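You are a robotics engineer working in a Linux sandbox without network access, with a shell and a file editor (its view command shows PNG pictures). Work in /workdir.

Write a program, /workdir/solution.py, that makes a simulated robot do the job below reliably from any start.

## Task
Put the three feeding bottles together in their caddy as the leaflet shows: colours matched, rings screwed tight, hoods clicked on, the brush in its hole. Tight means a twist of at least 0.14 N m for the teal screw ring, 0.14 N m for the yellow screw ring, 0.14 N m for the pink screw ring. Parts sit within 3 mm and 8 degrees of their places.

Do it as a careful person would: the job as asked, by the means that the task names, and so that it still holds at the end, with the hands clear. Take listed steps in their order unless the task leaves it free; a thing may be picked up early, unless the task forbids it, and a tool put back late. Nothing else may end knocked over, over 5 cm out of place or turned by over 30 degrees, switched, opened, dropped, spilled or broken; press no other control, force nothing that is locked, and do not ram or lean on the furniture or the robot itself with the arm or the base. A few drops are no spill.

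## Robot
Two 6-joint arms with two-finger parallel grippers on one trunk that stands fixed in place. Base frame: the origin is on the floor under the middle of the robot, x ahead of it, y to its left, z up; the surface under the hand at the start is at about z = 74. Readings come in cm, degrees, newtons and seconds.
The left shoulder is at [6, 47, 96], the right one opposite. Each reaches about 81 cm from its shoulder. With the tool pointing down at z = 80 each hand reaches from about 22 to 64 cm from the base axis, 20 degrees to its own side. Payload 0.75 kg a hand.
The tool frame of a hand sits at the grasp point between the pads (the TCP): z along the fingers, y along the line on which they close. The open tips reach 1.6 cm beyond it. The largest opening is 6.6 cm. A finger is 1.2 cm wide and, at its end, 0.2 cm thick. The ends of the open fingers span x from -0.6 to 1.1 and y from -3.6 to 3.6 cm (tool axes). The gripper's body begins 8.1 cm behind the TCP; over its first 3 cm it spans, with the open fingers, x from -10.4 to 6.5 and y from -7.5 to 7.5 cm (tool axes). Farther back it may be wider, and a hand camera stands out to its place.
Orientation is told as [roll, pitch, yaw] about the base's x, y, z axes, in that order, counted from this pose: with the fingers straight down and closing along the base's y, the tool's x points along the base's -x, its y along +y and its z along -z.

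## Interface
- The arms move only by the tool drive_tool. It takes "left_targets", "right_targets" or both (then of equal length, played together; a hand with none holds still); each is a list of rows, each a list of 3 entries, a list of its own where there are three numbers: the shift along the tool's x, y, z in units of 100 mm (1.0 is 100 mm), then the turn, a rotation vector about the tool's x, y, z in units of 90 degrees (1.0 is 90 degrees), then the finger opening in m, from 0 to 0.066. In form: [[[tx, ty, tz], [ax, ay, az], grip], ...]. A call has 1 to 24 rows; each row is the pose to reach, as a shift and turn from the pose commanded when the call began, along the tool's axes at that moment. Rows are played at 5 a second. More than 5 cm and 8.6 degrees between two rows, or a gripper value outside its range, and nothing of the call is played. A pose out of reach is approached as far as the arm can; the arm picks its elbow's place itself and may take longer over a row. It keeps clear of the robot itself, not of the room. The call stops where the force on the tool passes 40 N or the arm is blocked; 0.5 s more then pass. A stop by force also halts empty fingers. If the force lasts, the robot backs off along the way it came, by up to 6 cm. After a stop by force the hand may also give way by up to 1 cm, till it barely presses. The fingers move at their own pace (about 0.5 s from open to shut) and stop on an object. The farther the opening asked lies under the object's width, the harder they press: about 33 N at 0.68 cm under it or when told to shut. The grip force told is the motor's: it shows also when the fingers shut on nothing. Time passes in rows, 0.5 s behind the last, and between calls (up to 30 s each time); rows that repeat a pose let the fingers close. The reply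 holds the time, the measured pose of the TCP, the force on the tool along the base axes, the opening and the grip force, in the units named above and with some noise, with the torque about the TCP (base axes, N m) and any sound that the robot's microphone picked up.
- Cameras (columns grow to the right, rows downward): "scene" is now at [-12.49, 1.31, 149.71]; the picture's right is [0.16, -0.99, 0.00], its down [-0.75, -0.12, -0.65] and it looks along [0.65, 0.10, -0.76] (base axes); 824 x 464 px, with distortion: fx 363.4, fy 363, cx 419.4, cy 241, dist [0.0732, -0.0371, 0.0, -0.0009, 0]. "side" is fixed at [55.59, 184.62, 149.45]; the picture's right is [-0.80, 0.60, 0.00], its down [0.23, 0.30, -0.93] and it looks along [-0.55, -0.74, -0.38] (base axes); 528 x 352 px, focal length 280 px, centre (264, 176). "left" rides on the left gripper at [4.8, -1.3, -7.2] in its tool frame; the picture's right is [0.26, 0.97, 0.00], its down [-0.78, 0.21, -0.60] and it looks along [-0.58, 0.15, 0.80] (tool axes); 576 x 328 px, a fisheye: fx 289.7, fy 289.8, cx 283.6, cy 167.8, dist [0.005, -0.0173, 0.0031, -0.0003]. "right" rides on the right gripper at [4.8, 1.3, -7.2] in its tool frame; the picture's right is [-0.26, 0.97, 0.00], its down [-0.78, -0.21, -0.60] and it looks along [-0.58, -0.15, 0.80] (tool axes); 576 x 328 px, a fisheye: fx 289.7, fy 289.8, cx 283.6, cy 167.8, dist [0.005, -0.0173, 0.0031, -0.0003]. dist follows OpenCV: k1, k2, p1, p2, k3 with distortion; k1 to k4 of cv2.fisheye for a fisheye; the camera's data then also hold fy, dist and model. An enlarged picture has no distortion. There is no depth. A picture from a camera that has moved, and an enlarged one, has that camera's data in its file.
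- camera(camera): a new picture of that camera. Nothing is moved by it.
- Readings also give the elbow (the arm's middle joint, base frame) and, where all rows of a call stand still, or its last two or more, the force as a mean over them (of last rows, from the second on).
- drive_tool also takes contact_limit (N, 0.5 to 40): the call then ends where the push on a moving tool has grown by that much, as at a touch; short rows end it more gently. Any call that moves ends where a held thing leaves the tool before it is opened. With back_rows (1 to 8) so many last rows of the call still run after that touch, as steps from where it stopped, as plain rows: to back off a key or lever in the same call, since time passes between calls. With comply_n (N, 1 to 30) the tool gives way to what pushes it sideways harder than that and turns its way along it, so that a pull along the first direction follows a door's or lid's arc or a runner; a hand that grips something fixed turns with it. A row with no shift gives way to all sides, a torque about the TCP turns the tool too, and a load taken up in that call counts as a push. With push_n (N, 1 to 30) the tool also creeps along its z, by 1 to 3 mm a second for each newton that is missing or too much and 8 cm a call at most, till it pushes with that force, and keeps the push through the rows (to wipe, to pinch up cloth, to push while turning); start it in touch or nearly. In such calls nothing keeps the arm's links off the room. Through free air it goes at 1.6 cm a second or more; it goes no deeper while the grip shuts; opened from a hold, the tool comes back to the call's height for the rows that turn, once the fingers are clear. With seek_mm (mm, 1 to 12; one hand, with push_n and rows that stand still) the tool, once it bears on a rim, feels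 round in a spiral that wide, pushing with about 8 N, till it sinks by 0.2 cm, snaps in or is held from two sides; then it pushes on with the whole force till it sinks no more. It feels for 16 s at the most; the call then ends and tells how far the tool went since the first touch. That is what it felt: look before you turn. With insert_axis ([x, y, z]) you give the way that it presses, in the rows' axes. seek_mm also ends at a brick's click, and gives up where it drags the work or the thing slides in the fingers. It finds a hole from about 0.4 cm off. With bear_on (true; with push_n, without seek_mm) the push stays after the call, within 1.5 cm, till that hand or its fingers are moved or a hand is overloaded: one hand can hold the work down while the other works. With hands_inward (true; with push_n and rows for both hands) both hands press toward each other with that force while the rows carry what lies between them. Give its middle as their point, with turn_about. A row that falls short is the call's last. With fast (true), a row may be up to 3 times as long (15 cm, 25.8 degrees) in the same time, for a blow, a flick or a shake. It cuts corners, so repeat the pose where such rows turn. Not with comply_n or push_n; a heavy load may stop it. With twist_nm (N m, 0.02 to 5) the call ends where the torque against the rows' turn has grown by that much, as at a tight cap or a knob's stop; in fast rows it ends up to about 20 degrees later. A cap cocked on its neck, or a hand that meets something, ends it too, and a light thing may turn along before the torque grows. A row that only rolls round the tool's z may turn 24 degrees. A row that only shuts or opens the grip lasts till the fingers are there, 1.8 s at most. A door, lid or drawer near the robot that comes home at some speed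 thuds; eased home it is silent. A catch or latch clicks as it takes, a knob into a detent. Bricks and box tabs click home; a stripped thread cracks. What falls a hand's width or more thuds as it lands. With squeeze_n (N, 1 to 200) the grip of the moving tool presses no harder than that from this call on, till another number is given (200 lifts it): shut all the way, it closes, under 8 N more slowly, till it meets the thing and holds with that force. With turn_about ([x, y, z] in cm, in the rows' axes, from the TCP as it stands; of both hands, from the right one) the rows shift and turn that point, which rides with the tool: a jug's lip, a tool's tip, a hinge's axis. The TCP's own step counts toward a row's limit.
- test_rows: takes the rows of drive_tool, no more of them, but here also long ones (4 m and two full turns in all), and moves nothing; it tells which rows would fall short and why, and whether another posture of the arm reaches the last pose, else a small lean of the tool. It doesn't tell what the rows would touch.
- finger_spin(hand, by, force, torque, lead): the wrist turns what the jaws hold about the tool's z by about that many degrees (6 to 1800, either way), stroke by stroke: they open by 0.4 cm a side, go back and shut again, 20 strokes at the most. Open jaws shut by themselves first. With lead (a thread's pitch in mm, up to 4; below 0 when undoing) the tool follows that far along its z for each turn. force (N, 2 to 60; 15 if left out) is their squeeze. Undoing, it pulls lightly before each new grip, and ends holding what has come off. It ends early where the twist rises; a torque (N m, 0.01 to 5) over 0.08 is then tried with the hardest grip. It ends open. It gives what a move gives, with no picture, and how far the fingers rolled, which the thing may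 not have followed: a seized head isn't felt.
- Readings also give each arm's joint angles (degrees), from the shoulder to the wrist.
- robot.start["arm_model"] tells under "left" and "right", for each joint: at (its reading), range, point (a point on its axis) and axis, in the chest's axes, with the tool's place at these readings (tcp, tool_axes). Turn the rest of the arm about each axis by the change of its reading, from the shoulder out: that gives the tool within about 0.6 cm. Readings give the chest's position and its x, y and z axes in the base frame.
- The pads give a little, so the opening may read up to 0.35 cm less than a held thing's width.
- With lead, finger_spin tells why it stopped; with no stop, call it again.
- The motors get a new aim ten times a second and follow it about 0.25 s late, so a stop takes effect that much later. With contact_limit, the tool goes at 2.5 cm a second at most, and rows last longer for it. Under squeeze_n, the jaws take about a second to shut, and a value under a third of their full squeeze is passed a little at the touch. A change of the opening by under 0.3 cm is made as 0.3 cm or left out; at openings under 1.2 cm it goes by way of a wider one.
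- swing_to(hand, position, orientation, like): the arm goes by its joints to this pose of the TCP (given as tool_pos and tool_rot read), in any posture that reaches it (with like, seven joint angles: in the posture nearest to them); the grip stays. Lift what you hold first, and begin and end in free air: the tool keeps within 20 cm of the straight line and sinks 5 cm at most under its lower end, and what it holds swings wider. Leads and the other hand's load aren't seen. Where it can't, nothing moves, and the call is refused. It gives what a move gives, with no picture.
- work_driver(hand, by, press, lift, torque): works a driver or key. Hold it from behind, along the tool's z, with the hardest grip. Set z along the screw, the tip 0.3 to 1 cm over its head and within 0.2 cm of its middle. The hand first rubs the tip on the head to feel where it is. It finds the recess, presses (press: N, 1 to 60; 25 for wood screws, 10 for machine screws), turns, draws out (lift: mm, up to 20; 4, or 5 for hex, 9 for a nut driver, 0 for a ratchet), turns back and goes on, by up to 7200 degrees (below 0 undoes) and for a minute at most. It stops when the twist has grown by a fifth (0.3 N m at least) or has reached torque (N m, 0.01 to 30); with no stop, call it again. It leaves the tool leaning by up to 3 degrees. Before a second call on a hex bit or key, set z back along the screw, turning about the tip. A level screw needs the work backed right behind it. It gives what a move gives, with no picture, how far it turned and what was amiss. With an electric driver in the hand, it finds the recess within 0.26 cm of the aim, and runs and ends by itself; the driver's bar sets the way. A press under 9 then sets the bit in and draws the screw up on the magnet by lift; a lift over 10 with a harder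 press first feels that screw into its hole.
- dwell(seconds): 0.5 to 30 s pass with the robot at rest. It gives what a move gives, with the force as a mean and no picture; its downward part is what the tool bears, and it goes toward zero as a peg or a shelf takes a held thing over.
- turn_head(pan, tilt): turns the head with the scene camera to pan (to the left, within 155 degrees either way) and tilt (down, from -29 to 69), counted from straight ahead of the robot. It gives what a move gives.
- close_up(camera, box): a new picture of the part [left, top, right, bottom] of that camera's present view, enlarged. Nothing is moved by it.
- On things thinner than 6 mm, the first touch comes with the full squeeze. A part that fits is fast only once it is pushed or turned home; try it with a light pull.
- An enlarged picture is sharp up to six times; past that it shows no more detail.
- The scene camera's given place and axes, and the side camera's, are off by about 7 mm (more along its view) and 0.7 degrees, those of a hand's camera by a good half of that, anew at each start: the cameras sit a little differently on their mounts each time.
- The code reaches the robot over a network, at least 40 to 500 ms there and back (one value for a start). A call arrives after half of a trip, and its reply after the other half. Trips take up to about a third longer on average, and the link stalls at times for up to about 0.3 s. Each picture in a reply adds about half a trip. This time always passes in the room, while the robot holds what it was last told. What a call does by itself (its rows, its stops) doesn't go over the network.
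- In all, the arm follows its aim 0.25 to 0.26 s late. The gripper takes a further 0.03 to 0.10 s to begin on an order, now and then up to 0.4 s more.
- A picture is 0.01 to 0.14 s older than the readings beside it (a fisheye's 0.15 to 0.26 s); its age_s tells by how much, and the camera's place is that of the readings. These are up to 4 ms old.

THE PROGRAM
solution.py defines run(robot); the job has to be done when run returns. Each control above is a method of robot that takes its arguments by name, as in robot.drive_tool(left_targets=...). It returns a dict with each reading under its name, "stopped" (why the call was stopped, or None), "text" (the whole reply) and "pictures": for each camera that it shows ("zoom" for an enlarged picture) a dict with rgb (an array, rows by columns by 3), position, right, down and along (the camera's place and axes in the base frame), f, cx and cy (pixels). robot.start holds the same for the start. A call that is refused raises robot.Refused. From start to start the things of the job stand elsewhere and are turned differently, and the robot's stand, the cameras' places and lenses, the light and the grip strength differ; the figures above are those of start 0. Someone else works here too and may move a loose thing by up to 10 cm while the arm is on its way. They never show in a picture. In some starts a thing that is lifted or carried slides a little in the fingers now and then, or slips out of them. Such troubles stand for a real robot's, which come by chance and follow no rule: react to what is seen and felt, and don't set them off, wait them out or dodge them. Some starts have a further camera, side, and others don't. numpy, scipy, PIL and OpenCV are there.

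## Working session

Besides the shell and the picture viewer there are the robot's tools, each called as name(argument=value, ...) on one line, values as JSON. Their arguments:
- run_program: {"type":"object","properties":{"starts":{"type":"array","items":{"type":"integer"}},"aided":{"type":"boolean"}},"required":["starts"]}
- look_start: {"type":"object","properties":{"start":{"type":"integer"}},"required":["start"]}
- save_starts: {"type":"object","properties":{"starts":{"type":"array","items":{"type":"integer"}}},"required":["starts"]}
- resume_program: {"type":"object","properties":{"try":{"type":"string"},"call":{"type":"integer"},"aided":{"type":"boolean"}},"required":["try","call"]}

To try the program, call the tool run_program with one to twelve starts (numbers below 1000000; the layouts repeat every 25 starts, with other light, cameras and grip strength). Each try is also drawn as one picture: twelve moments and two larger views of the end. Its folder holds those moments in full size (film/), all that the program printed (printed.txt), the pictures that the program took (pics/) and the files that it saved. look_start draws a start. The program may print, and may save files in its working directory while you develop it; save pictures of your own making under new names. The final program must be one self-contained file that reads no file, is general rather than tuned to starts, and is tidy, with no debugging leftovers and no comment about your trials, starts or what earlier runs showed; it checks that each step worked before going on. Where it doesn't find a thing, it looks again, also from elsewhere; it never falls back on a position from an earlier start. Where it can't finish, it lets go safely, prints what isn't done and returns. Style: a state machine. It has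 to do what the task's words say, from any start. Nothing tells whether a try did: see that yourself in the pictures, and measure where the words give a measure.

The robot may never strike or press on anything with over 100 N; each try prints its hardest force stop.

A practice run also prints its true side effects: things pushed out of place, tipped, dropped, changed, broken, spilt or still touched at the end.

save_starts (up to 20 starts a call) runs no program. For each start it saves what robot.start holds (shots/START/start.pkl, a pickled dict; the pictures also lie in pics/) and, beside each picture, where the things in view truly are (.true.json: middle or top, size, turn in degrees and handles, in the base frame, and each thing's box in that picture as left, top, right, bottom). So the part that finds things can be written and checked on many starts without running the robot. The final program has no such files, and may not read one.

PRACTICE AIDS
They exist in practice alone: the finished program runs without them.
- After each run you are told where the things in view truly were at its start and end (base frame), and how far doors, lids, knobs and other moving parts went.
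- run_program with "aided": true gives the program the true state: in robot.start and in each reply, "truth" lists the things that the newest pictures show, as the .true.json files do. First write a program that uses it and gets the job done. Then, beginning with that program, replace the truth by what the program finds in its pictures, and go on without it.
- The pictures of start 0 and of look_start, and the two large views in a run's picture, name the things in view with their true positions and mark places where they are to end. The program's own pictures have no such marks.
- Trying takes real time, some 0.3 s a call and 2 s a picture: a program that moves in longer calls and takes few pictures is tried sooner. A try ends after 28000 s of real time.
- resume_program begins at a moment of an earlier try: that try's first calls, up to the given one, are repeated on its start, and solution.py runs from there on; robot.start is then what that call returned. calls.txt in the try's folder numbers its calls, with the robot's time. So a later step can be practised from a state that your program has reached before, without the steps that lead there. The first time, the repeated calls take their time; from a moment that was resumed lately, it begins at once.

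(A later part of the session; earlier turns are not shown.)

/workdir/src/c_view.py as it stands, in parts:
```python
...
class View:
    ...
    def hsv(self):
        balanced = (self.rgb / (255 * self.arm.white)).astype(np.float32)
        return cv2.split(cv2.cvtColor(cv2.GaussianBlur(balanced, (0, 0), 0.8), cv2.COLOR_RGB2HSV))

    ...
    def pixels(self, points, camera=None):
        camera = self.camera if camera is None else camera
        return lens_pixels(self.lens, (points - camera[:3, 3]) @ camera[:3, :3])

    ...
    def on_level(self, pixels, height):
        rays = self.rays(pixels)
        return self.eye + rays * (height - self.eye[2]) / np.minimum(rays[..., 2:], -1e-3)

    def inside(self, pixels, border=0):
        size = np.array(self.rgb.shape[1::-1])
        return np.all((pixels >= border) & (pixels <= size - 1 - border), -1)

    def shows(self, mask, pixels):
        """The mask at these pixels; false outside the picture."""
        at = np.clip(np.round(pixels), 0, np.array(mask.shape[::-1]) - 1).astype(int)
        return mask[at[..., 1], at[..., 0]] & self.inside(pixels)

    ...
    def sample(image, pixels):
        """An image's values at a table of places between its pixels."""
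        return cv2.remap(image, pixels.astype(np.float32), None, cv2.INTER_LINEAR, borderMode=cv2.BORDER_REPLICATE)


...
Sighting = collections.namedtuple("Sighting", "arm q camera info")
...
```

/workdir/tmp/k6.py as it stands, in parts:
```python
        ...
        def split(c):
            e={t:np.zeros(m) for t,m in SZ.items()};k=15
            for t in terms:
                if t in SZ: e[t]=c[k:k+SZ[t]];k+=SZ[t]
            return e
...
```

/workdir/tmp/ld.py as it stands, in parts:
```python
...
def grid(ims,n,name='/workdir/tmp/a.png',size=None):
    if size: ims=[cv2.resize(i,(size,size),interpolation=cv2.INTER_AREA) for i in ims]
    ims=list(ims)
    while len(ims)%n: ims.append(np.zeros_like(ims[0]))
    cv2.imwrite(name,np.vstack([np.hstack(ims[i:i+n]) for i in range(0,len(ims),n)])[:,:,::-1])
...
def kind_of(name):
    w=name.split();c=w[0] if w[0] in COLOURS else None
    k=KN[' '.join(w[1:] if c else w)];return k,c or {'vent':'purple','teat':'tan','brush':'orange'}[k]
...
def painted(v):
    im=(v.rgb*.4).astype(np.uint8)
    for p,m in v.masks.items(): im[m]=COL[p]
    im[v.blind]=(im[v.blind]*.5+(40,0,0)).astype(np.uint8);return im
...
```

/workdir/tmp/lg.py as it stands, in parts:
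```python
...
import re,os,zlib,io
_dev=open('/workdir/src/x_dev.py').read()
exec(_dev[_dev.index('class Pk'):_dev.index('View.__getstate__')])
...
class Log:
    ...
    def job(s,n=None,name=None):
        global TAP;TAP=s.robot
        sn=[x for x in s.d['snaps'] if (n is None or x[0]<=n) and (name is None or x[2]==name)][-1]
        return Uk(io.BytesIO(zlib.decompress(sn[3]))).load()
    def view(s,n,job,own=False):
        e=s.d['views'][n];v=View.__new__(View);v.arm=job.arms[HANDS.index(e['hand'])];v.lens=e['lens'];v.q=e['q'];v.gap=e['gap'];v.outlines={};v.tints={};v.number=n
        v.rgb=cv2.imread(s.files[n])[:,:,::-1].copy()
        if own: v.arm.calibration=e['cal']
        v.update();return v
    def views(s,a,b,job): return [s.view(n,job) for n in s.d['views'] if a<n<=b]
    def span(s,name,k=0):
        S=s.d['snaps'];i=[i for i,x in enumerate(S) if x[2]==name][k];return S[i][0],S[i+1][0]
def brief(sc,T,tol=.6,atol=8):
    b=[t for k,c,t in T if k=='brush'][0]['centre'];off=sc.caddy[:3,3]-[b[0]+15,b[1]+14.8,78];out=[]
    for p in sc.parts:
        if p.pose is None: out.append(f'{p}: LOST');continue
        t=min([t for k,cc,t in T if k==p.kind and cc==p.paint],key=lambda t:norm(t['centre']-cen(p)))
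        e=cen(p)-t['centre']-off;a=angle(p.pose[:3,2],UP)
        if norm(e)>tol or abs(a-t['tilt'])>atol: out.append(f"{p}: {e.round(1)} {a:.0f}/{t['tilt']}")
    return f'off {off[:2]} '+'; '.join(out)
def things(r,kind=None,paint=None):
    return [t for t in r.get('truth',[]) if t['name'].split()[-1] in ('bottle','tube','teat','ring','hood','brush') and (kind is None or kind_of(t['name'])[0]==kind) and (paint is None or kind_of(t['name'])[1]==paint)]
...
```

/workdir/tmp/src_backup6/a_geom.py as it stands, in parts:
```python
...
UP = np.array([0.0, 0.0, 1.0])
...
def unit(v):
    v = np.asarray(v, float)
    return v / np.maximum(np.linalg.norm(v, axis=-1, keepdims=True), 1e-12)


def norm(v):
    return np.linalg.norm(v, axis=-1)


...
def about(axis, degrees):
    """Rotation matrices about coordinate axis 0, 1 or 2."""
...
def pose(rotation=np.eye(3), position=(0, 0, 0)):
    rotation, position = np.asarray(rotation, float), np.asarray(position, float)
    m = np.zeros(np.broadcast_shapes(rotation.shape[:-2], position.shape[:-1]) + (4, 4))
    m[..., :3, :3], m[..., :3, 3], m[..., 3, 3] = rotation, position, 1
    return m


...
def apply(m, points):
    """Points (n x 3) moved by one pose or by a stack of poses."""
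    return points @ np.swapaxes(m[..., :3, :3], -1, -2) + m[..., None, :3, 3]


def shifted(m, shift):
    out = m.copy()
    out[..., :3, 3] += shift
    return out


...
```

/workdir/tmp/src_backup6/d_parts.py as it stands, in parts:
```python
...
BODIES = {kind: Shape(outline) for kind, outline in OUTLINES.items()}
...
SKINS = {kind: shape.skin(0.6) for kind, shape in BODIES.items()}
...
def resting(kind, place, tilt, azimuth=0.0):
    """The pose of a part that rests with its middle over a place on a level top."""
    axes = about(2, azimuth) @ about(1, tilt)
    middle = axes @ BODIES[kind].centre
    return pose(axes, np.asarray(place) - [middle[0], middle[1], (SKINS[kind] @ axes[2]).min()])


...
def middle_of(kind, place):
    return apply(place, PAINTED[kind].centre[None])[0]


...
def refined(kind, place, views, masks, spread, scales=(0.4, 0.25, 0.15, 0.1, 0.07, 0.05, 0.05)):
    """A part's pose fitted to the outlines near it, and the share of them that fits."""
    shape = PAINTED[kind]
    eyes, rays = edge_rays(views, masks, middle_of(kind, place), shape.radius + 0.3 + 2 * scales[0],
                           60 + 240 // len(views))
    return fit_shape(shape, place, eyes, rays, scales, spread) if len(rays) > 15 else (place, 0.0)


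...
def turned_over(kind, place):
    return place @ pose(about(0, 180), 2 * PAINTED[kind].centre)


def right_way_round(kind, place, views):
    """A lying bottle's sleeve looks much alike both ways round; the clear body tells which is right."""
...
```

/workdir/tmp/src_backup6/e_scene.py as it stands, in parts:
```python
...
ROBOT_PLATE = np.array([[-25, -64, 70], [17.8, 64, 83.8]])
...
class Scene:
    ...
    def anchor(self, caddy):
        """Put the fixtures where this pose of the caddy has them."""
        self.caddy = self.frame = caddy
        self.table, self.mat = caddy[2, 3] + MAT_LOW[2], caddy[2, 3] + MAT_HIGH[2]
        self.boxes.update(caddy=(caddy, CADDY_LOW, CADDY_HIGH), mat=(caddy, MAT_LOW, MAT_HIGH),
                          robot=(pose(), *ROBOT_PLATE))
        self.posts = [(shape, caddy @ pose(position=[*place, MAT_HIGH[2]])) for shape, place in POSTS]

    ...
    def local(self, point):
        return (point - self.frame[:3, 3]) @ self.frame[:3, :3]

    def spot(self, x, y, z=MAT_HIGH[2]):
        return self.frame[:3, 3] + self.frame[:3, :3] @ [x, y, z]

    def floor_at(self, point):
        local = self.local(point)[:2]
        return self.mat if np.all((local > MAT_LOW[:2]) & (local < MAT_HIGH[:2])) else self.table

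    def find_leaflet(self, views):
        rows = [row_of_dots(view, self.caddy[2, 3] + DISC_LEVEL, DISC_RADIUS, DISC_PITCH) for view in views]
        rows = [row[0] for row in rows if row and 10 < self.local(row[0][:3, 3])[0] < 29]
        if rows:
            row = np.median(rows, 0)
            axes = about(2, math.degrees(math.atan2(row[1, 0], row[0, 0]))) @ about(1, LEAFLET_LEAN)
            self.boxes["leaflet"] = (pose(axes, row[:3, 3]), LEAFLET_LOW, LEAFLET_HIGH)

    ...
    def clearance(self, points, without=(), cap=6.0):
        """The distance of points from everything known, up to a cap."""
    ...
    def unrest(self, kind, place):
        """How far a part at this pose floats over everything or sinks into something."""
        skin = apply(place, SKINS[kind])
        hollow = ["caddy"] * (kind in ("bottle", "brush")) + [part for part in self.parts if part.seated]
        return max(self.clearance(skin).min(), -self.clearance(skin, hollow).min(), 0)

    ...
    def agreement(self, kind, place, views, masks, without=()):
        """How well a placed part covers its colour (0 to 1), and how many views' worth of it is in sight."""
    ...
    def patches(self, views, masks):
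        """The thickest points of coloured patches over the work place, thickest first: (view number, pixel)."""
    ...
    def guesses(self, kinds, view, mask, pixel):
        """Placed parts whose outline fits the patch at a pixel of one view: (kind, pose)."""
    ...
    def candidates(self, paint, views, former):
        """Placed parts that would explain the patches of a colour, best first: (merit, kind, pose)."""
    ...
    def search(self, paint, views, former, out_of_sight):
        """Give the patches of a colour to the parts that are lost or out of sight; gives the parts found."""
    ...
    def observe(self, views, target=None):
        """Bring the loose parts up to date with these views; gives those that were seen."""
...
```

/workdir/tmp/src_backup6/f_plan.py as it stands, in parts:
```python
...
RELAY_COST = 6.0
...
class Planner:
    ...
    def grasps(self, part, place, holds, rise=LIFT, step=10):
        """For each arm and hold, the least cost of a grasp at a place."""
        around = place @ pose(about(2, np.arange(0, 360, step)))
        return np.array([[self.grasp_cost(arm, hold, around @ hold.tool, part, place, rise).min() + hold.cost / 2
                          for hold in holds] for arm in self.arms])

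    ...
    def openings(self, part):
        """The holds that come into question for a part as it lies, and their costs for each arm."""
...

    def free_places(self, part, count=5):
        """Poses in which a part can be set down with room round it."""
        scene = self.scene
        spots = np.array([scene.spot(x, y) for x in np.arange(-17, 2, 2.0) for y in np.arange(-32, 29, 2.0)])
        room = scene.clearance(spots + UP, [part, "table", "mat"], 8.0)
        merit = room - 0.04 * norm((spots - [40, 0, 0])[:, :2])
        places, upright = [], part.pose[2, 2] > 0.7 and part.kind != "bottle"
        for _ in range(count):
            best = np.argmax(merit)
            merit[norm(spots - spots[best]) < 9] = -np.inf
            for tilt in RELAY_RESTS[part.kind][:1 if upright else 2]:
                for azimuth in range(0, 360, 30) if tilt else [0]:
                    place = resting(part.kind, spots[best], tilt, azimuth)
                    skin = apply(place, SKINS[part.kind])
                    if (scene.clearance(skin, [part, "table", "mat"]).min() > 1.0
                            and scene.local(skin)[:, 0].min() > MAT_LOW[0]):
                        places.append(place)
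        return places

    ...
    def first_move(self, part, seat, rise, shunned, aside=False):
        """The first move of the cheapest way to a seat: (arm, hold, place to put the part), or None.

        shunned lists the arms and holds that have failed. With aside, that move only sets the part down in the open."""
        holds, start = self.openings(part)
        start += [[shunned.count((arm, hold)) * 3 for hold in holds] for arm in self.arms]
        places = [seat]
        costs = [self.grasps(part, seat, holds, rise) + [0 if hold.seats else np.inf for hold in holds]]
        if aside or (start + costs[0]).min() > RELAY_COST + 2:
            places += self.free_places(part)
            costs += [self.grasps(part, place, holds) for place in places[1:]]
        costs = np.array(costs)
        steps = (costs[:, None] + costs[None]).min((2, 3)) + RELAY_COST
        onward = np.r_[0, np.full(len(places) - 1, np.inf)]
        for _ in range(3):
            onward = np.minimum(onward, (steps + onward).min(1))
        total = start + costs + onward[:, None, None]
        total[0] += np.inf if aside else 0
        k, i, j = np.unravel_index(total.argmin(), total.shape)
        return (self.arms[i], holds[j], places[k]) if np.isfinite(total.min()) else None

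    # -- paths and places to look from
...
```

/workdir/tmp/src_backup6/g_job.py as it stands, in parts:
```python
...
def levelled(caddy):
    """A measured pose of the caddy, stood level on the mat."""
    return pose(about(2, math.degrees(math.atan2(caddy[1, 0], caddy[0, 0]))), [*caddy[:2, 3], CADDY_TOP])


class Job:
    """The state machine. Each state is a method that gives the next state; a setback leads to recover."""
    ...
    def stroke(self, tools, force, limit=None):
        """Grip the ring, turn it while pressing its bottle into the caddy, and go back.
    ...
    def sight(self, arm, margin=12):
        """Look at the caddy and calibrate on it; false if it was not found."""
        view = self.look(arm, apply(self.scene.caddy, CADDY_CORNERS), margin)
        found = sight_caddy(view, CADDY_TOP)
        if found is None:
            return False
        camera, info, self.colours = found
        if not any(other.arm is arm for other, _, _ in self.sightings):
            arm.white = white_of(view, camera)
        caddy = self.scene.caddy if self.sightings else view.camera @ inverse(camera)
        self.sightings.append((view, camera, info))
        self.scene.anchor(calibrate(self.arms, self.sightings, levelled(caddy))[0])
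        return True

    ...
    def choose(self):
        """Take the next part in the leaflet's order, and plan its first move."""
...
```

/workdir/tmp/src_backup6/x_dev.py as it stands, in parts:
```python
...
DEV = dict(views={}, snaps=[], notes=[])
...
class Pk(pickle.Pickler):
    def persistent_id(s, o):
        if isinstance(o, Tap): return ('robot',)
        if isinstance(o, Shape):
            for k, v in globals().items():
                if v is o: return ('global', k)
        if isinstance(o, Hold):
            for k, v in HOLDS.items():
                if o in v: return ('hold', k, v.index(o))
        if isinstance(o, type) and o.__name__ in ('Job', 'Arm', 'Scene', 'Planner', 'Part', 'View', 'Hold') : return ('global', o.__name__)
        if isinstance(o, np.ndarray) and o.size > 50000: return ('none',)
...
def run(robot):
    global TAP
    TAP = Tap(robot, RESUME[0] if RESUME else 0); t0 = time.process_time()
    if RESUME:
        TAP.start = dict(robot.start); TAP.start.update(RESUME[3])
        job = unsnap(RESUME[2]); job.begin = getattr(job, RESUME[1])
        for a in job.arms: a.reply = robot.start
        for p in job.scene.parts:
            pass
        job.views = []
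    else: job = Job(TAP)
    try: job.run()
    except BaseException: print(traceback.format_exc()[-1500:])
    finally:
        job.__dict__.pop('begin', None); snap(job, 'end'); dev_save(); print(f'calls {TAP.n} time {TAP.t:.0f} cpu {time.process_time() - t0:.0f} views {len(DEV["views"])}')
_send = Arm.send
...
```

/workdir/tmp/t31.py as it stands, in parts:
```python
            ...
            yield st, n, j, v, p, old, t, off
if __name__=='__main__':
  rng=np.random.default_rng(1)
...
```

```bash
cd /workdir; cat > tmp/sub.py <<'E'
def sub(f,a,b):
    f='/workdir/src/'+f
    s=open(f).read();assert s.count(a)==1,(f,a,s.count(a));open(f,'w').write(s.replace(a,b))
E
cd tmp; python3 - <<'E'
from sub import sub
sub('g_job.py','if not any(other.arm is arm for other, _, _ in self.sightings):','if not any(sighting.arm is arm for sighting in self.sightings):')
sub('g_job.py','self.sightings.append((view, camera, info))','self.sightings.append(Sighting(arm, view.q, camera, info))')
sub('g_job.py','levelled(caddy))[0])','levelled(caddy)))')
sub('x_dev.py',"in ('Job', 'Arm',","in ('Sighting', 'Job', 'Arm',")
sub('x_dev.py',"""views {len(DEV["views"])}')""","""views {len(DEV["views"])} rss {__import__("resource").getrusage(0).ru_maxrss // 1024}')""")
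E
cat > t49.py <<'E'
# offline: plan the whole job on every layout, with parts moved at random
from lg import *
import time
SRC={0:(26,75),1:(26,76),2:(26,77),3:(26,78),4:(24,4),5:(24,5),6:(21,56),7:(26,82),8:(24,8),9:(26,84),10:(24,10),11:(26,86),12:(26,87),13:(26,88),14:(26,89),15:(20,40),16:(21,41),17:(21,42),18:(26,93),19:(21,44),20:(23,45),21:(21,46),22:(21,47),23:(21,48),24:(21,49)}
def note(*a): pass
def fresh(k):
    L=Log(*SRC[k]);n=[s for s in L.d['snaps'] if s[2]=='choose'][0][0];o=L.job(n,'choose')
    j=Job(L.robot);j.scene.anchor(o.scene.frame);j.scene.boxes.pop('unseen');j.scene.boxes['leaflet']=o.scene.boxes['leaflet'];j.colours=o.colours
    for a,b in zip(j.arms,o.arms): a.calibration=b.calibration
    for a,b in zip(j.scene.parts,o.scene.parts): a.pose=b.pose
    return j
def displace(j,p,rng):
    sc=j.scene
    for _ in range(50):
        d=about(2,rng.uniform(0,360))[:,0]*rng.uniform(3,10);P=shifted(p.pose,d)
        P=shifted(P,UP*(sc.floor_at(middle_of(p.kind,P))-sc.floor_at(p.middle)))
        sk=apply(P,SKINS[p.kind])
        if sc.clearance(sk,[p,'table','mat']).min()>0.7 and sc.clearance(sk,[p]).min()>-0.3: p.pose=P;return True
def simulate(k,seed,chance):
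    j=fresh(k);rng=np.random.default_rng(seed*100+k);moves=[];t=time.process_time();worst=0;moved=set()
    if any(p.pose is None for p in j.scene.parts): return 'LOST'
    while len(moves)<60:
        t1=time.process_time();s=j.choose().__name__;worst=max(worst,time.process_time()-t1)
        p=j.part
        if s=='review': continue
        if s=='finish': break
        if s=='screw':
            try: j.planner.stroke(p)
            except Setback as e: return f'{e}'
            p.fast=True;continue
        if s!='inspect': return f'NO PLAN {p} {p.middle} {p.pose[:3,2]} start {j.planner.openings(p)[1].min(1)} moved {p in moved}'
        if p not in moved and p.kind!='brush' and rng.random()<chance and displace(j,p,rng): moved.add(p);continue
        p.pose=j.place;moves.append(str(p)+('' if j.hole is not None else '*'))
        if j.hole is not None: p.seated,p.hole,p.fast=True,j.hole,p.kind=='hood'
    return f'{len(moves)} moves {[m for m in moves if m[-1]=="*"]} cpu {time.process_time()-t:.0f} worst {worst:.0f}'
if __name__=='__main__':
    seed,chance=int(sys.argv[1]),float(sys.argv[2])
    for k in map(int,sys.argv[3:] or range(25)):
        try: print(k,simulate(k,seed,chance),flush=True)
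        except Exception as e: print(k,'ERR',repr(e),flush=True)
E
export OMP_NUM_THREADS=1 OPENBLAS_NUM_THREADS=1; (timeout 560 python3 t49.py 0 0 $(seq 0 12) > o1.txt &  timeout 560 python3 t49.py 0 0 $(seq 13 24) > o2.txt; wait); cat o1.txt o2.txt
```

```text
0 ERR NameError("name 'note' is not defined")
1 ERR NameError("name 'note' is not defined")
2 ERR NameError("name 'note' is not defined")
3 ERR NameError("name 'note' is not defined")
4 ERR NameError("name 'note' is not defined")
5 ERR NameError("name 'note' is not defined")
6 ERR NameError("name 'note' is not defined")
7 ERR NameError("name 'note' is not defined")
8 ERR NameError("name 'note' is not defined")
9 ERR NameError("name 'note' is not defined")
10 ERR NameError("name 'note' is not defined")
11 ERR NameError("name 'note' is not defined")
12 ERR NameError("name 'note' is not defined")
13 ERR NameError("name 'note' is not defined")
14 ERR NameError("name 'note' is not defined")
15 ERR NameError("name 'note' is not defined")
16 ERR NameError("name 'note' is not defined")
17 ERR NameError("name 'note' is not defined")
18 ERR NameError("name 'note' is not defined")
19 ERR NameError("name 'note' is not defined")
20 ERR IndexError('list index out of range')
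21 LOST
22 ERR NameError("name 'note' is not defined")
23 ERR NameError("name 'note' is not defined")
24 ERR NameError("name 'note' is not defined")
```

```bash
cd /workdir/tmp; echo "def note(*a): pass" >> ld.py; sed -i 's/20:(23,45)/20:(21,45)/; s/^def note.*$//' t49.py; export OMP_NUM_THREADS=1 OPENBLAS_NUM_THREADS=1; (timeout 560 python3 t49.py 0 0 $(seq 0 12) > o1.txt &  timeout 560 python3 t49.py 0 0 $(seq 13 24) > o2.txt; wait); cat o1.txt o2.txt
```

```text
0 17 moves ['purple vent*'] cpu 41 worst 16
1 19 moves ['purple vent*', 'teal ring*', 'teal hood*'] cpu 19 worst 11
2 18 moves ['purple vent*', 'yellow bottle*'] cpu 36 worst 13
3 18 moves ['teal ring*', 'teal hood*'] cpu 8 worst 1
4 19 moves ['yellow bottle*', 'teal ring*', 'teal hood*'] cpu 18 worst 9
5 17 moves ['yellow bottle*'] cpu 28 worst 12
6 21 moves ['purple vent*', 'pink bottle*', 'purple vent*', 'teal ring*', 'teal hood*'] cpu 40 worst 14
7 18 moves ['pink bottle*', 'teal ring*'] cpu 17 worst 8
8 19 moves ['yellow bottle*', 'pink bottle*', 'teal ring*'] cpu 24 worst 9
9 NO PLAN pink bottle [34.14 40.51 76.59] [0.05 1.   0.01] start [0.26  inf] moved False
10 18 moves ['purple vent*', 'pink bottle*'] cpu 43 worst 16
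11 20 moves ['purple vent*', 'pink bottle*', 'teal ring*', 'teal hood*'] cpu 25 worst 14
12 17 moves ['purple vent*'] cpu 18 worst 11
13 21 moves ['pink hood*', 'yellow bottle*', 'pink bottle*', 'purple vent*', 'purple vent*'] cpu 44 worst 11
14 20 moves ['yellow bottle*', 'teal ring*', 'teal hood*', 'yellow hood*'] cpu 15 worst 6
15 17 moves ['teal ring*'] cpu 9 worst 2
16 18 moves ['yellow bottle*', 'teal ring*'] cpu 16 worst 7
17 18 moves ['teal ring*', 'teal hood*'] cpu 10 worst 1
18 19 moves ['purple vent*', 'yellow bottle*', 'purple vent*'] cpu 40 worst 16
19 20 moves ['teal ring*', 'yellow ring*', 'teal hood*', 'yellow hood*'] cpu 11 worst 1
20 20 moves ['purple vent*', 'yellow bottle*', 'purple vent*', 'teal ring*'] cpu 39 worst 16
21 LOST
22 19 moves ['purple vent*', 'yellow bottle*', 'pink bottle*'] cpu 28 worst 15
23 21 moves ['purple vent*', 'teal ring*', 'yellow ring*', 'pink ring*', 'teal hood*'] cpu 19 worst 9
24 19 moves ['pink bottle*', 'teal ring*', 'yellow ring*'] cpu 18 worst 9
```

```bash
cd /workdir/tmp; python3 - <<'E'
from sub import sub
sub('f_plan.py','''    def free_places(self, part, count=5):
        """Poses in which a part can be set down with room round it."""
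        scene = self.scene
        spots = np.array([scene.spot(x, y) for x in np.arange(-17, 2, 2.0) for y in np.arange(-32, 29, 2.0)])
        room = scene.clearance(spots + UP, [part, "table", "mat"], 8.0)
        merit = room - 0.04 * norm((spots - [40, 0, 0])[:, :2])
        places, upright = [], part.pose[2, 2] > 0.7 and part.kind != "bottle"
        for _ in range(count):
            best = np.argmax(merit)
            merit[norm(spots - spots[best]) < 9] = -np.inf
''','''    def free_places(self, part, count):
        """Poses in which a part can be set down with room round it, on so many spots, the roomiest first."""
        scene = self.scene
        spots = np.array([scene.spot(x, y) for x in np.arange(-19, 2, 1.0) for y in np.arange(-32, 29, 1.0)])
        room = scene.clearance(spots + UP, [part, "table", "mat"], 8.0)
        merit = room - 0.04 * norm((spots - [40, 0, 0])[:, :2]) - 0.5 * (scene.local(spots)[:, 0] < -17.5)
        places, upright, apart = [], part.pose[2, 2] > 0.7 and part.kind != "bottle", np.full(len(spots), 9.0)
        for _ in range(count):
            best = np.argmax(merit + np.where(apart < 4, -np.inf, apart))
            apart = np.minimum(apart, norm(spots - spots[best]))
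''')
sub('f_plan.py','''        if aside or (start + costs[0]).min() > RELAY_COST + 2:
            places += self.free_places(part)
            costs += [self.grasps(part, place, holds) for place in places[1:]]
        costs = np.array(costs)
        steps = (costs[:, None] + costs[None]).min((2, 3)) + RELAY_COST
        onward = np.r_[0, np.full(len(places) - 1, np.inf)]
        for _ in range(3):
            onward = np.minimum(onward, (steps + onward).min(1))
        total = start + costs + onward[:, None, None]
        total[0] += np.inf if aside else 0
        k, i, j = np.unravel_index(total.argmin(), total.shape)
        return (self.arms[i], holds[j], places[k]) if np.isfinite(total.min()) else None
''','''        for count in range(0, 26, 5):
            places[1:] = self.free_places(part, count)
            costs += [self.grasps(part, place, holds) for place in places[len(costs):]]
            steps = np.array([(cost + costs).min((1, 2)) for cost in costs]) + RELAY_COST
            onward = np.r_[0, np.full(len(places) - 1, np.inf)]
            for _ in range(3):
                onward = np.minimum(onward, (steps + onward).min(1))
            total = start + costs + onward[:, None, None]
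            total[0] += np.inf if aside else 0
            if total.min() < RELAY_COST + 2 + count or np.isinf(start.min() + costs[0].min()):
                break
        k, i, j = np.unravel_index(total.argmin(), total.shape)
        return (self.arms[i], holds[j], places[k]) if np.isfinite(total.min()) else None
''')
E
sed -i "s/n=\[s for s in L.d\['snaps'\] if s\[2\]=='choose'\]\[0\]\[0\]/n=[s for s in L.d['snaps'] if s[2]=='choose'][0][0]/; s/21:(21,46)/21:(21,46)/" t49.py
python3 - <<'E'
from t49 import *
L=Log(21,46)
for s in L.d['snaps'][:40]:
    j=L.job(s[0],s[2]);print(s[:3],[str(p) for p in j.scene.parts if p.pose is None])
E
export OMP_NUM_THREADS=1 OPENBLAS_NUM_THREADS=1; python3 t49.py 0 0 9
```

```text
(0, 0, 'begin') ['teal bottle', 'yellow bottle', 'pink bottle', 'purple vent', 'purple vent', 'purple vent', 'tan teat', 'tan teat', 'tan teat', 'teal ring', 'yellow ring', 'pink ring', 'teal hood', 'yellow hood', 'pink hood', 'orange brush']
(2, 3.5, 'find_caddy') ['teal bottle', 'yellow bottle', 'pink bottle', 'purple vent', 'purple vent', 'purple vent', 'tan teat', 'tan teat', 'tan teat', 'teal ring', 'yellow ring', 'pink ring', 'teal hood', 'yellow hood', 'pink hood', 'orange brush']
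(94, 182.9, 'survey') ['teal bottle', 'yellow bottle', 'pink bottle', 'purple vent', 'purple vent', 'purple vent', 'tan teat', 'tan teat', 'tan teat', 'teal ring', 'yellow ring', 'pink ring', 'teal hood', 'yellow hood', 'pink hood', 'orange brush']
(143, 260.6, 'survey') ['yellow bottle']
(195, 376.9, 'choose') ['yellow bottle']
(195, 376.9, 'inspect') ['yellow bottle']
(202, 405.8, 'take') ['yellow bottle']
(213, 418.5, 'recover') ['yellow bottle']
(216, 425.1, 'search') ['yellow bottle']
(222, 437.8, 'choose') []
(222, 437.8, 'review') []
(229, 455.2, 'choose') []
(229, 455.2, 'inspect') []
(237, 475.2, 'take') []
(248, 487.5, 'carry') []
(255, 500.4, 'insert') []
(259, 508.8, 'release') []
(263, 513.6, 'choose') []
(263, 513.6, 'inspect') []
(269, 525.3, 'take') []
(281, 538.1, 'carry') []
(288, 553.7, 'insert') []
(310, 588.2, 'release') []
(314, 593.0, 'choose') []
(314, 593.0, 'inspect') []
(322, 614.8, 'take') []
(333, 626.7, 'carry') []
(344, 647.4, 'insert') []
(348, 655.2, 'release') []
(352, 660.1, 'choose') []
(352, 660.1, 'review') []
(359, 675.4, 'choose') []
(359, 675.4, 'inspect') []
(367, 694.5, 'take') []
(379, 709.5, 'carry') []
(386, 725.6, 'insert') []
(389, 732.6, 'release') []
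(393, 737.9, 'choose') []
(393, 737.9, 'inspect') []
(399, 749.0, 'take') []
9 18 moves ['teal ring*', 'pink bottle*'] cpu 18 worst 9
```

```bash
cd /workdir/tmp; export OMP_NUM_THREADS=1 OPENBLAS_NUM_THREADS=1; python3 - <<'E'
import re
s=open('t49.py').read()
s=s.replace("n=[s for s in L.d['snaps'] if s[2]=='choose'][0][0];","n=[s for s in L.d['snaps'] if s[2]=='choose'][k==21][0];")
open('t49.py','w').write(s)
E
cat > t50.py <<'E'
from lg import *
import time
L=Log(sys.argv[1],sys.argv[2]);S=[s for s in L.d['snaps'] if s[2]=='survey'][0];j=L.job(S[0],'survey');a,b=L.span('survey')
V=L.views(a,b,j);t=time.process_time()
j.scene.boxes.pop('unseen');j.scene.boxes['robot']=(pose(),*ROBOT_PLATE);j.scene.find_leaflet(V);j.scene.observe(V);print('observe',time.process_time()-t)
T={}
for c in L.d['log'][:b]:
    for t in things(c[3]): T[t['name'],tuple(t['centre'])]=(*kind_of(t['name']),t)
print(brief(j.scene,list(T.values())))
E
(python3 t50.py 21 46; timeout 500 python3 t49.py 1 0.5 $(seq 0 10)) > o1.txt &  timeout 560 python3 t49.py 1 0.5 $(seq 11 24) > o2.txt; wait; cat o1.txt o2.txt
```

```text
observe 48.415224434
off [0.23 0.25] yellow bottle: LOST; tan teat: [ 0.7 -0.1 -0.2] 9/29
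0 NO PLAN purple vent [57.22  3.78 76.8 ] [ 0.9  -0.42  0.12] start [inf inf] moved True
1 19 moves ['purple vent*', 'teal ring*', 'teal hood*'] cpu 24 worst 10
2 19 moves ['purple vent*', 'yellow bottle*', 'yellow bottle*'] cpu 93 worst 24
3 18 moves ['teal ring*', 'teal hood*'] cpu 13 worst 3
4 19 moves ['yellow bottle*', 'teal ring*', 'teal hood*'] cpu 22 worst 10
5 17 moves ['yellow bottle*'] cpu 31 worst 11
6 20 moves ['purple vent*', 'pink bottle*', 'teal ring*', 'teal hood*'] cpu 50 worst 13
7 18 moves ['pink bottle*', 'teal ring*'] cpu 31 worst 9
8 19 moves ['yellow bottle*', 'pink bottle*', 'teal ring*'] cpu 34 worst 10
9 18 moves ['teal ring*', 'pink bottle*'] cpu 29 worst 10
10 19 moves ['purple vent*', 'pink bottle*', 'purple vent*'] cpu 76 worst 36
11 NO PLAN pink hood [ 73.65 -17.21  76.15] [-0.    0.01  1.  ] start [inf inf] moved True
12 18 moves ['purple vent*', 'teal ring*'] cpu 31 worst 11
13 19 moves ['yellow bottle*', 'pink bottle*', 'purple vent*'] cpu 74 worst 19
14 20 moves ['yellow bottle*', 'teal ring*', 'teal hood*', 'yellow hood*'] cpu 27 worst 7
15 17 moves ['teal ring*'] cpu 23 worst 11
16 18 moves ['yellow bottle*', 'teal ring*'] cpu 20 worst 7
17 18 moves ['teal ring*', 'teal hood*'] cpu 14 worst 1
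18 19 moves ['purple vent*', 'yellow bottle*', 'purple vent*'] cpu 77 worst 30
19 NO PLAN teal ring [ 76.57 -16.76  75.52] [-0.06  0.02  1.  ] start [inf inf] moved True
20 19 moves ['purple vent*', 'yellow bottle*', 'teal ring*'] cpu 63 worst 26
21 19 moves ['teal ring*', 'purple vent*', 'teal hood*'] cpu 25 worst 12
22 19 moves ['purple vent*', 'yellow bottle*', 'pink bottle*'] cpu 45 worst 25
23 NO PLAN teal ring [72.9  -7.83 75.53] [-0.04  0.03  1.  ] start [inf inf] moved True
24 18 moves ['pink bottle*', 'teal ring*'] cpu 19 worst 9
```

```bash
cd /workdir/tmp; export OMP_NUM_THREADS=1 OPENBLAS_NUM_THREADS=1; grep -h -B1 -A6 "SETBACK .*not where it was" ../runs/02[0-6]*/notes.txt | grep -E "SETBACK|search .* (True|False)" | cut -c1-150 | head -90
cat > t51.py <<'E'
from lg import *
L=Log(21,46);S=[s for s in L.d['snaps'] if s[2]=='survey'][0];j=L.job(S[0],'survey');a,b=L.span('survey')
V=L.views(a,b,j);t=[t for c in L.d['log'][:b] for t in things(c[3],'bottle','yellow')][0];print(t)
c=np.array(t['centre']);ims=[]
for v in V:
    u=v.pixels(c[None])[0]
    if v.inside(u,20):
        im=cv2.addWeighted(painted(v),.3,v.rgb,.7,0);im=cv2.getRectSubPix(im,(200,200),tuple(u.astype(float)));ims.append(im[::-1,::-1])
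grid(ims,4,size=320)
E
python3 t51.py
```

```text
[300 564s] SETBACK the caddy is not where it was
[317 612s] SETBACK the caddy is not where it was
[602 1149s] SETBACK the tan teat is not where it was
[611 1165s] search tan teat True [37.6  -5.29 76.98] lost []
[605 1142s] SETBACK the tan teat is not where it was
[616 1166s] search tan teat True [51.02 17.86 76.99] lost []
[1007 2010s] SETBACK the yellow hood is not where it was
[1017 2032s] search yellow hood True [ 58.92 -29.88  77.36] lost []
[956 1751s] SETBACK the yellow hood is not where it was
[966 1774s] search yellow hood True [ 54.95 -38.3   77.2 ] lost []
[329 744s] SETBACK the purple vent is not where it was
[338 765s] search purple vent True [34.79 34.59 76.34] lost []
[349 723s] SETBACK the purple vent is not where it was
[358 740s] search purple vent True [34.36 38.65 77.97] lost []
[564 1144s] SETBACK the tan teat is not where it was
[573 1161s] search tan teat True [ 43.45 -29.    76.28] lost []
[628 1272s] SETBACK the tan teat is not where it was
[638 1293s] search tan teat True [53.84 42.45 76.2 ] lost []
[470 879s] SETBACK the tan teat is not where it was
[481 904s] search tan teat True [38.5   1.45 76.96] lost []
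[982 1776s] SETBACK the teal hood is not where it was
[992 1795s] search teal hood True [44.34  3.73 77.18] lost []
[192 407s] SETBACK the orange brush is not where it was
[201 425s] search orange brush True [ 43.12 -11.86  75.95] lost []
[354 735s] SETBACK the purple vent is not where it was
[363 756s] search purple vent True [35.37 35.57 75.85] lost []
[495 1023s] SETBACK the tan teat is not where it was
[505 1046s] search tan teat True [38.35  0.72 76.45] lost []
[618 1079s] SETBACK the yellow ring is not where it was
[628 1100s] search yellow ring True [ 38.12 -31.75  76.46] lost []
[499 878s] SETBACK the teal ring is not where it was
[508 893s] search teal ring True [ 58.46 -11.49  76.55] lost []
[1104 1928s] SETBACK the orange brush is not where it was
[1113 1943s] search orange brush True [39.19 -2.89 78.59] lost []
{'name': 'yellow feeding bottle', 'centre': [57.7, 48.7, 76.6], 'size': [5.4, 5.4, 10.8], 'yaw': -177.0, 'tilt': 90, 'foot_top_z': [72.9, 80.4]}
```

View /workdir/tmp/a.png

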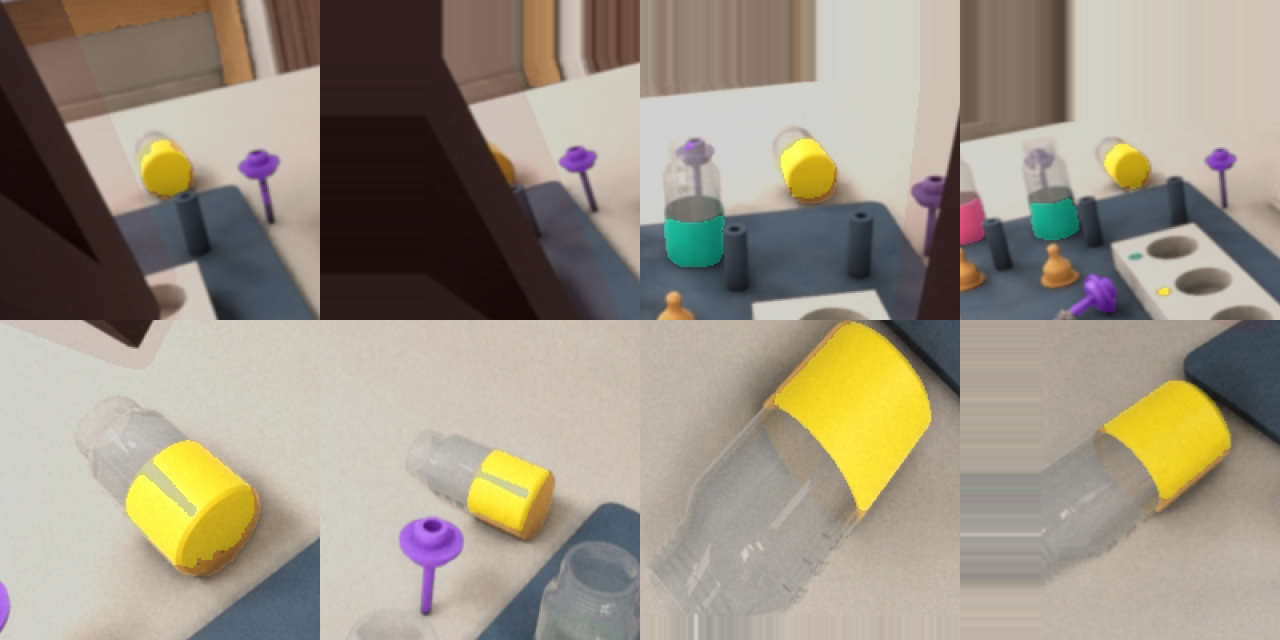

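```bash
cd /workdir/tmp; export OMP_NUM_THREADS=1 OPENBLAS_NUM_THREADS=1; cat > t52.py <<'E'
from lg import *
L=Log(21,46);S=[s for s in L.d['snaps'] if s[2]=='survey'][0];j=L.job(S[0],'survey');a,b=L.span('survey')
V=L.views(a,b,j);sc=j.scene;sc.boxes.pop('unseen');sc.find_leaflet(V)
masks=[v.masks['yellow'] for v in V]
for number,pixel in sc.patches(V,masks):
    v=V[number];spot=v.on_level(pixel,sc.table+3)
    if spot[1]<38: continue
    print(number,spot)
    for kind,place in sc.guesses(['bottle','ring','hood'],v,masks[number],pixel):
        p,share=refined(kind,place,V,masks,(3,3,.6,10,10,10));t=right_way_round(kind,p,V)
        if t is not p: p,share=refined(kind,t,V,masks,(3,3,.6,10,10,10))
        print('   ',kind,middle_of(kind,p),p[:3,2],round(share,2),np.round(sc.agreement(kind,p,V,masks),2),round(sc.unrest(kind,p),2))
print([(round(m,2),k,middle_of(k,p)) for m,k,p in sc.candidates('yellow',V,[])])
E
python3 t52.py
```

```text
13 [57.55 45.09 77.03]
    bottle [58.03 45.77 76.55] [ 0.01 -1.   -0.02] 0.18 [0.64 7.12] 0.49
    ring [57.94 45.08 76.81] [-0.06  0.99  0.16] 0.25 [0.76 7.11] 0.02
    hood [57.96 45.09 76.83] [-0.02 -0.99  0.11] 0.29 [0.83 7.09] 0.02
15 [57.84 45.09 77.03]
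    bottle [58.06 45.77 76.51] [ 0.03 -1.   -0.02] 0.19 [0.65 7.13] 0.5
    ring [57.99 45.07 76.75] [-0.1   0.98  0.16] 0.23 [0.75 7.11] 0.04
    hood [57.98 45.06 76.82] [-0.06 -0.99  0.13] 0.28 [0.82 7.1 ] 0.03
0 [57.92 43.53 77.03]
    ring [58.03 46.75 75.52] [ 0.02  0.18 -0.98] 0.15 [0.66 7.17] 0.22
    ring [58.16 44.6  76.6 ] [ 0.63 -0.78  0.04] 0.19 [0.75 7.05] 0.06
    hood [58.08 46.47 76.47] [ 0.09 -0.09  0.99] 0.14 [0.72 7.15] 0.02
    hood [57.98 45.62 76.4 ] [ 0.08  0.03 -1.  ] 0.18 [0.78 7.1 ] 0.12
    hood [57.97 45.07 76.75] [-0.05 -1.    0.05] 0.27 [0.82 7.1 ] 0.06
3 [57.62 43.79 77.03]
    ring [57.93 45.65 76.53] [-0.05  0.99 -0.1 ] 0.19 [0.71 7.12] 0.12
    hood [57.84 45.74 76.94] [-0.07  1.    0.05] 0.32 [0.82 7.11] 0.24
2 [57.81 45.33 77.03]
    ring [58.04 45.77 76.6 ] [0.03 1.   0.01] 0.19 [0.72 7.11] 0.03
    hood [58.05 46.03 76.34] [ 0.11  0.03 -0.99] 0.13 [0.77 7.11] 0.01
    hood [57.98 45.19 76.72] [ 0.05 -1.   -0.06] 0.29 [0.82 7.1 ] 0.07
8 [59.16 44.66 77.03]
    ring [58.09 45.51 76.68] [ 0.13  0.99 -0.08] 0.23 [0.7  7.11] 0.03
    hood [57.99 45.21 76.71] [ 0.07 -0.99 -0.1 ] 0.29 [0.82 7.1 ] 0.04
11 [55.62 46.66 77.03]
    bottle [52.91 45.36 76.82] [ 0.97  0.22 -0.07] 0.08 [0.14 6.42] 0.29
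    ring [58.72 46.91 75.57] [-0.02 -0.13  0.99] 0.12 [0.61 7.16] 0.14
    ring [58.34 46.81 75.51] [-0.04  0.18 -0.98] 0.15 [0.67 7.14] 0.25
    ring [57.33 46.36 76.74] [-0.88 -0.46  0.06] 0.11 [0.68 7.13] 0.05
10 [54.56 45.78 77.03]
    bottle [59.25 46.57 76.7 ] [ 0.15 -0.11  0.98] 0.11 [0.53 7.18] 0.08
    bottle [58.01 45.93 76.65] [ 0.07 -0.99 -0.09] 0.2 [0.62 7.12] 0.61
    hood [59.15 46.71 76.32] [ 0.11 -0.07  0.99] 0.09 [0.61 7.12] 0.14
    hood [58.29 46.14 76.44] [-0.08  0.09 -0.99] 0.11 [0.73 7.09] 0.1
    hood [58.   45.42 76.69] [ 0.04 -1.   -0.03] 0.23 [0.81 7.1 ] 0.07
[(np.float64(0.99), 'hood', array([ 29.69, -27.48,  76.42])), (np.float64(0.98), 'hood', array([ 29.69, -27.5 ,  76.42])), (np.float64(0.98), 'hood', array([ 29.68, -27.5 ,  76.42])), (np.float64(0.97), 'ring', array([ 49.25, -33.95,  75.48])), (np.float64(0.97), 'ring', array([ 49.26, -33.94,  75.47])), (np.float64(0.96), 'ring', array([ 49.27, -33.96,  75.46])), (np.float64(0.96), 'ring', array([ 49.27, -33.93,  75.44])), (np.float64(0.95), 'ring', array([ 49.25, -33.95,  75.5 ])), (np.float64(0.91), 'hood', array([57.96, 45.09, 76.83])), (np.float64(0.9), 'hood', array([57.97, 45.07, 76.75])), (np.float64(0.9), 'hood', array([57.98, 45.06, 76.82])), (np.float64(0.87), 'hood', array([58.  , 45.42, 76.69])), (np.float64(0.86), 'ring', array([ 49.16, -33.88,  75.08])), (np.float64(0.86), 'ring', array([ 49.15, -33.89,  75.08])), (np.float64(0.85), 'hood', array([ 29.87, -27.63,  76.32])), (np.float64(0.85), 'hood', array([ 29.68, -27.47,  76.47])), (np.float64(0.83), 'hood', array([57.98, 45.62, 76.4 ])), (np.float64(0.83), 'ring', array([57.94, 45.08, 76.81])), (np.float64(0.82), 'hood', array([ 29.81, -27.56,  75.73])), (np.float64(0.82), 'ring', array([ 29.62, -27.33,  76.7 ])), (np.float64(0.82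), 'ring', array([ 49.25, -33.82,  75.11])), (np.float64(0.82), 'ring', array([57.99, 45.07, 76.75])), (np.float64(0.82), 'hood', array([ 29.96, -27.87,  76.05])), (np.float64(0.81), 'hood', array([ 29.75, -27.96,  76.32])), (np.float64(0.8), 'ring', array([58.16, 44.6 , 76.6 ])), (np.float64(0.8), 'hood', array([58.08, 46.47, 76.47])), (np.float64(0.8), 'ring', array([ 49.31, -33.94,  75.03])), (np.float64(0.79), 'ring', array([ 29.95, -27.64,  75.86])), (np.float64(0.77), 'ring', array([ 30.13, -27.72,  75.57])), (np.float64(0.76), 'ring', array([ 49.28, -33.92,  74.99])), (np.float64(0.76), 'hood', array([58.29, 46.14, 76.44])), (np.float64(0.74), 'ring', array([ 30.02, -27.62,  75.35])), (np.float64(0.74), 'ring', array([ 30.04, -27.8 ,  75.24])), (np.float64(0.71), 'ring', array([57.33, 46.36, 76.74])), (np.float64(0.71), 'ring', array([58.34, 46.81, 75.51])), (np.float64(0.7), 'ring', array([58.03, 46.75, 75.52])), (np.float64(0.69), 'ring', array([ 30.04, -28.59,  76.69])), (np.float64(0.66), 'bottle', array([58.06, 45.77, 76.51]))]
```

```bash
cd /workdir/tmp; export OMP_NUM_THREADS=1 OPENBLAS_NUM_THREADS=1; cat > t53.py <<'E'
# lying bottles in first surveys: both ways round
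from lg import *
def evidence(bottle,views):
    heights = np.linspace(5.0, 10.6, 28);widths = np.interp(heights, [8.2, 9.3], [2.7, 2.05])
    steps, line = [], apply(bottle, heights[:, None] * UP)
    for view in views:
        across = unit(np.cross(bottle[:3, 2], line - view.eye))
        for side in (1, -1):
            offsets = side * (widths[:, None] + np.linspace(-0.3, 0.2, 9))
            pixels = view.pixels(line[:, None] + offsets[..., None] * across[:, None])
            shades = view.sample(view.hsv[2], pixels)[view.shows(~view.blind, pixels).all(1)]
            steps += list(abs(shades[:, 2:] - shades[:, :-2]).max(1))
    return np.percentile(steps, 40) if len(steps) > 10 else 0.012
for d in sorted(glob.glob('/workdir/runs/02[0-6]_start*/log.pkl'))[int(sys.argv[1])::2]:
    r,st=re.search(r'(\d+)_start(\d+)',d).groups();L=Log(r,st)
    try: a,b=L.span('survey');j=L.job(a,'survey');o=L.job(L.span('choose')[0],'choose')
    except Exception: continue
    if a>130: continue
    T={t['name']:t for c in L.d['log'][:b] for t in things(c[3],'bottle') if t['tilt']>45}
    if not T: continue
    V=L.views(a,b,j);sc=j.scene;sc.boxes.pop('unseen')
    for t in T.values():
        paint=t['name'].split()[0];masks=[v.masks[paint] for v in V];p=[p for p in o.scene.parts if str(p)==paint+' bottle'][0]
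        if p.pose is None: P=resting('bottle',[57.9,48.7,74],90,90)
        else: P=p.pose
        out=[]
        for Q in (P,turned_over('bottle',P)):
            Q,share=refined('bottle',Q,V,masks,(3,3,.6,10,10,10));c,s=sc.agreement('bottle',Q,V,masks)
            out.append(f"err {norm(apply(Q,BODIES['bottle'].centre[None])[0]-t['centre']):.1f} share {share:.2f} cover {c:.2f} ev {1000*evidence(Q,V):.0f} unrest {sc.unrest('bottle',Q):.1f}")
        print(r,st,paint,' | '.join(out),flush=True)
E
python3 t53.py 0 > o1.txt & python3 t53.py 1 > o2.txt; wait; cat o1.txt o2.txt | sort
```

```text
020 29 yellow err 0.2 share 0.32 cover 0.99 ev 21 unrest 5.4 | err 6.3 share 0.24 cover 0.86 ev 7 unrest 4.6
020 30 yellow err 0.6 share 0.34 cover 0.97 ev 24 unrest 5.1 | err 5.8 share 0.23 cover 0.84 ev 5 unrest 4.0
020 32 pink err 0.3 share 0.28 cover 0.87 ev 33 unrest 0.2 | err 6.2 share 0.19 cover 0.58 ev 16 unrest 0.5
020 33 yellow err 0.3 share 0.36 cover 0.94 ev 31 unrest 5.5 | err 6.1 share 0.30 cover 0.83 ev 8 unrest 2.1
020 34 pink err 0.3 share 0.38 cover 0.89 ev 37 unrest 0.3 | err 6.1 share 0.25 cover 0.57 ev 16 unrest 0.5
020 35 yellow err 0.8 share 0.39 cover 0.90 ev 31 unrest 0.1 | err 6.8 share 0.26 cover 0.69 ev 9 unrest 0.5
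020 36 teal err 0.4 share 0.42 cover 0.90 ev 37 unrest 0.1 | err 5.8 share 0.32 cover 0.68 ev 9 unrest 0.5
020 39 yellow err 0.9 share 0.38 cover 0.94 ev 25 unrest 2.9 | err 5.3 share 0.29 cover 0.85 ev 6 unrest 2.7
021 41 teal err 0.6 share 0.43 cover 0.93 ev 58 unrest 0.1 | err 6.4 share 0.25 cover 0.73 ev 7 unrest 0.5
021 41 yellow err 0.8 share 0.38 cover 0.99 ev 29 unrest 5.6 | err 5.8 share 0.23 cover 0.85 ev 6 unrest 4.5
021 45 yellow err 0.5 share 0.39 cover 0.97 ev 23 unrest 5.6 | err 5.8 share 0.31 cover 0.86 ev 6 unrest 3.6
021 46 yellow err 0.3 share 0.22 cover 0.81 ev 12 unrest 0.1 | err 6.0 share 0.19 cover 0.65 ev 12 unrest 0.5
021 47 yellow err 0.8 share 0.32 cover 0.97 ev 18 unrest 5.4 | err 6.3 share 0.22 cover 0.83 ev 5 unrest 3.3
021 54 yellow err 0.2 share 0.33 cover 0.99 ev 26 unrest 5.3 | err 6.4 share 0.26 cover 0.86 ev 6 unrest 4.6
021 55 yellow err 0.5 share 0.33 cover 0.97 ev 22 unrest 5.2 | err 5.8 share 0.23 cover 0.84 ev 5 unrest 4.0
024 10 yellow err 0.8 share 0.28 cover 0.86 ev 28 unrest 0.0 | err 6.9 share 0.21 cover 0.65 ev 12 unrest 0.3
024 11 teal err 0.4 share 0.37 cover 0.88 ev 42 unrest 0.1 | err 5.9 share 0.31 cover 0.69 ev 9 unrest 0.4
024 14 yellow err 0.9 share 0.33 cover 0.94 ev 24 unrest 2.9 | err 5.3 share 0.22 cover 0.84 ev 4 unrest 2.7
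024 4 yellow err 0.3 share 0.42 cover 0.99 ev 25 unrest 5.3 | err 6.4 share 0.30 cover 0.85 ev 6 unrest 4.7
024 5 yellow err 0.6 share 0.34 cover 0.96 ev 23 unrest 5.0 | err 5.8 share 0.22 cover 0.84 ev 6 unrest 4.0
024 7 pink err 0.4 share 0.37 cover 0.90 ev 38 unrest 0.3 | err 6.2 share 0.22 cover 0.62 ev 10 unrest 0.6
024 8 yellow err 0.3 share 0.30 cover 0.93 ev 25 unrest 5.5 | err 6.1 share 0.28 cover 0.83 ev 7 unrest 2.1
025 53 yellow err 0.4 share 0.38 cover 0.87 ev 34 unrest 0.1 | err 6.5 share 0.29 cover 0.71 ev 13 unrest 0.5
025 58 yellow err 0.3 share 0.37 cover 0.94 ev 30 unrest 5.5 | err 6.1 share 0.31 cover 0.82 ev 7 unrest 2.1
025 70 yellow err 0.5 share 0.36 cover 0.97 ev 21 unrest 5.7 | err 5.9 share 0.24 cover 0.85 ev 6 unrest 3.6
026 77 yellow err 0.3 share 0.37 cover 0.96 ev 29 unrest 5.5 | err 6.0 share 0.28 cover 0.85 ev 5 unrest 3.2
026 78 yellow err 0.4 share 0.41 cover 0.89 ev 42 unrest 0.1 | err 6.5 share 0.30 cover 0.70 ev 16 unrest 0.5
026 82 pink err 0.4 share 0.35 cover 0.90 ev 31 unrest 0.3 | err 6.3 share 0.24 cover 0.63 ev 13 unrest 0.6
026 84 pink err 0.3 share 0.39 cover 0.90 ev 50 unrest 0.2 | err 6.2 share 0.24 cover 0.65 ev 13 unrest 0.5
026 86 teal err 0.4 share 0.38 cover 0.88 ev 45 unrest 0.1 | err 5.9 share 0.29 cover 0.67 ev 12 unrest 0.5
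026 89 yellow err 0.9 share 0.41 cover 0.94 ev 25 unrest 2.9 | err 5.3 share 0.27 cover 0.85 ev 5 unrest 2.7
```

```bash
cd /workdir/tmp; export OMP_NUM_THREADS=1 OPENBLAS_NUM_THREADS=1; python3 - <<'E'
s=open('t53.py').read()
s=s[:s.index("        out=[]")]+'''        sc.find_leaflet(V);near=[k for k,v in enumerate(V) if norm(v.eye-P[:3,3])<52 and sc.agreement('bottle',P,[v],[masks[k]])[1]>.6]
        for pair in list(itertools.combinations(near,2))[::2][:8]:
            W=[V[k] for k in pair];M=[masks[k] for k in pair];out=[]
            for Q in (P,turned_over('bottle',P)):
                Q,share=refined('bottle',Q,W,M,(3,3,.6,10,10,10));c,s=sc.agreement('bottle',Q,W,M)
                out.append([c+.3*share-.2*max(sc.unrest('bottle',Q)-.3,0),evidence(Q,W)])
            print(r,st,*np.ravel(out),flush=True)
'''
open('t54.py','w').write(s)
E
python3 t54.py 0 > o1.txt & python3 t54.py 1 > o2.txt; wait; cat o1.txt o2.txt > o3.txt; python3 - <<'E'
import numpy as np
a=np.loadtxt('o3.txt');dm=a[:,2]-a[:,4];de=np.log(a[:,3]/a[:,5])
print(len(a),(dm<0).sum(),(de<0).sum(),[(w,(dm+w*de<0).sum()) for w in (.02,.05,.1,.2)])
print(np.percentile(dm,[0,2,5,20,50]),np.percentile(de,[0,2,5,20,50]))
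E
```

```text
63 0 0 [(0.02, np.int64(0)), (0.05, np.int64(0)), (0.1, np.int64(0)), (0.2, np.int64(0))]
[0.07561733 0.11978252 0.13055508 0.1738848  0.20727211] [1.16479545 1.29392801 1.30108256 1.47614118 1.68668167]
```

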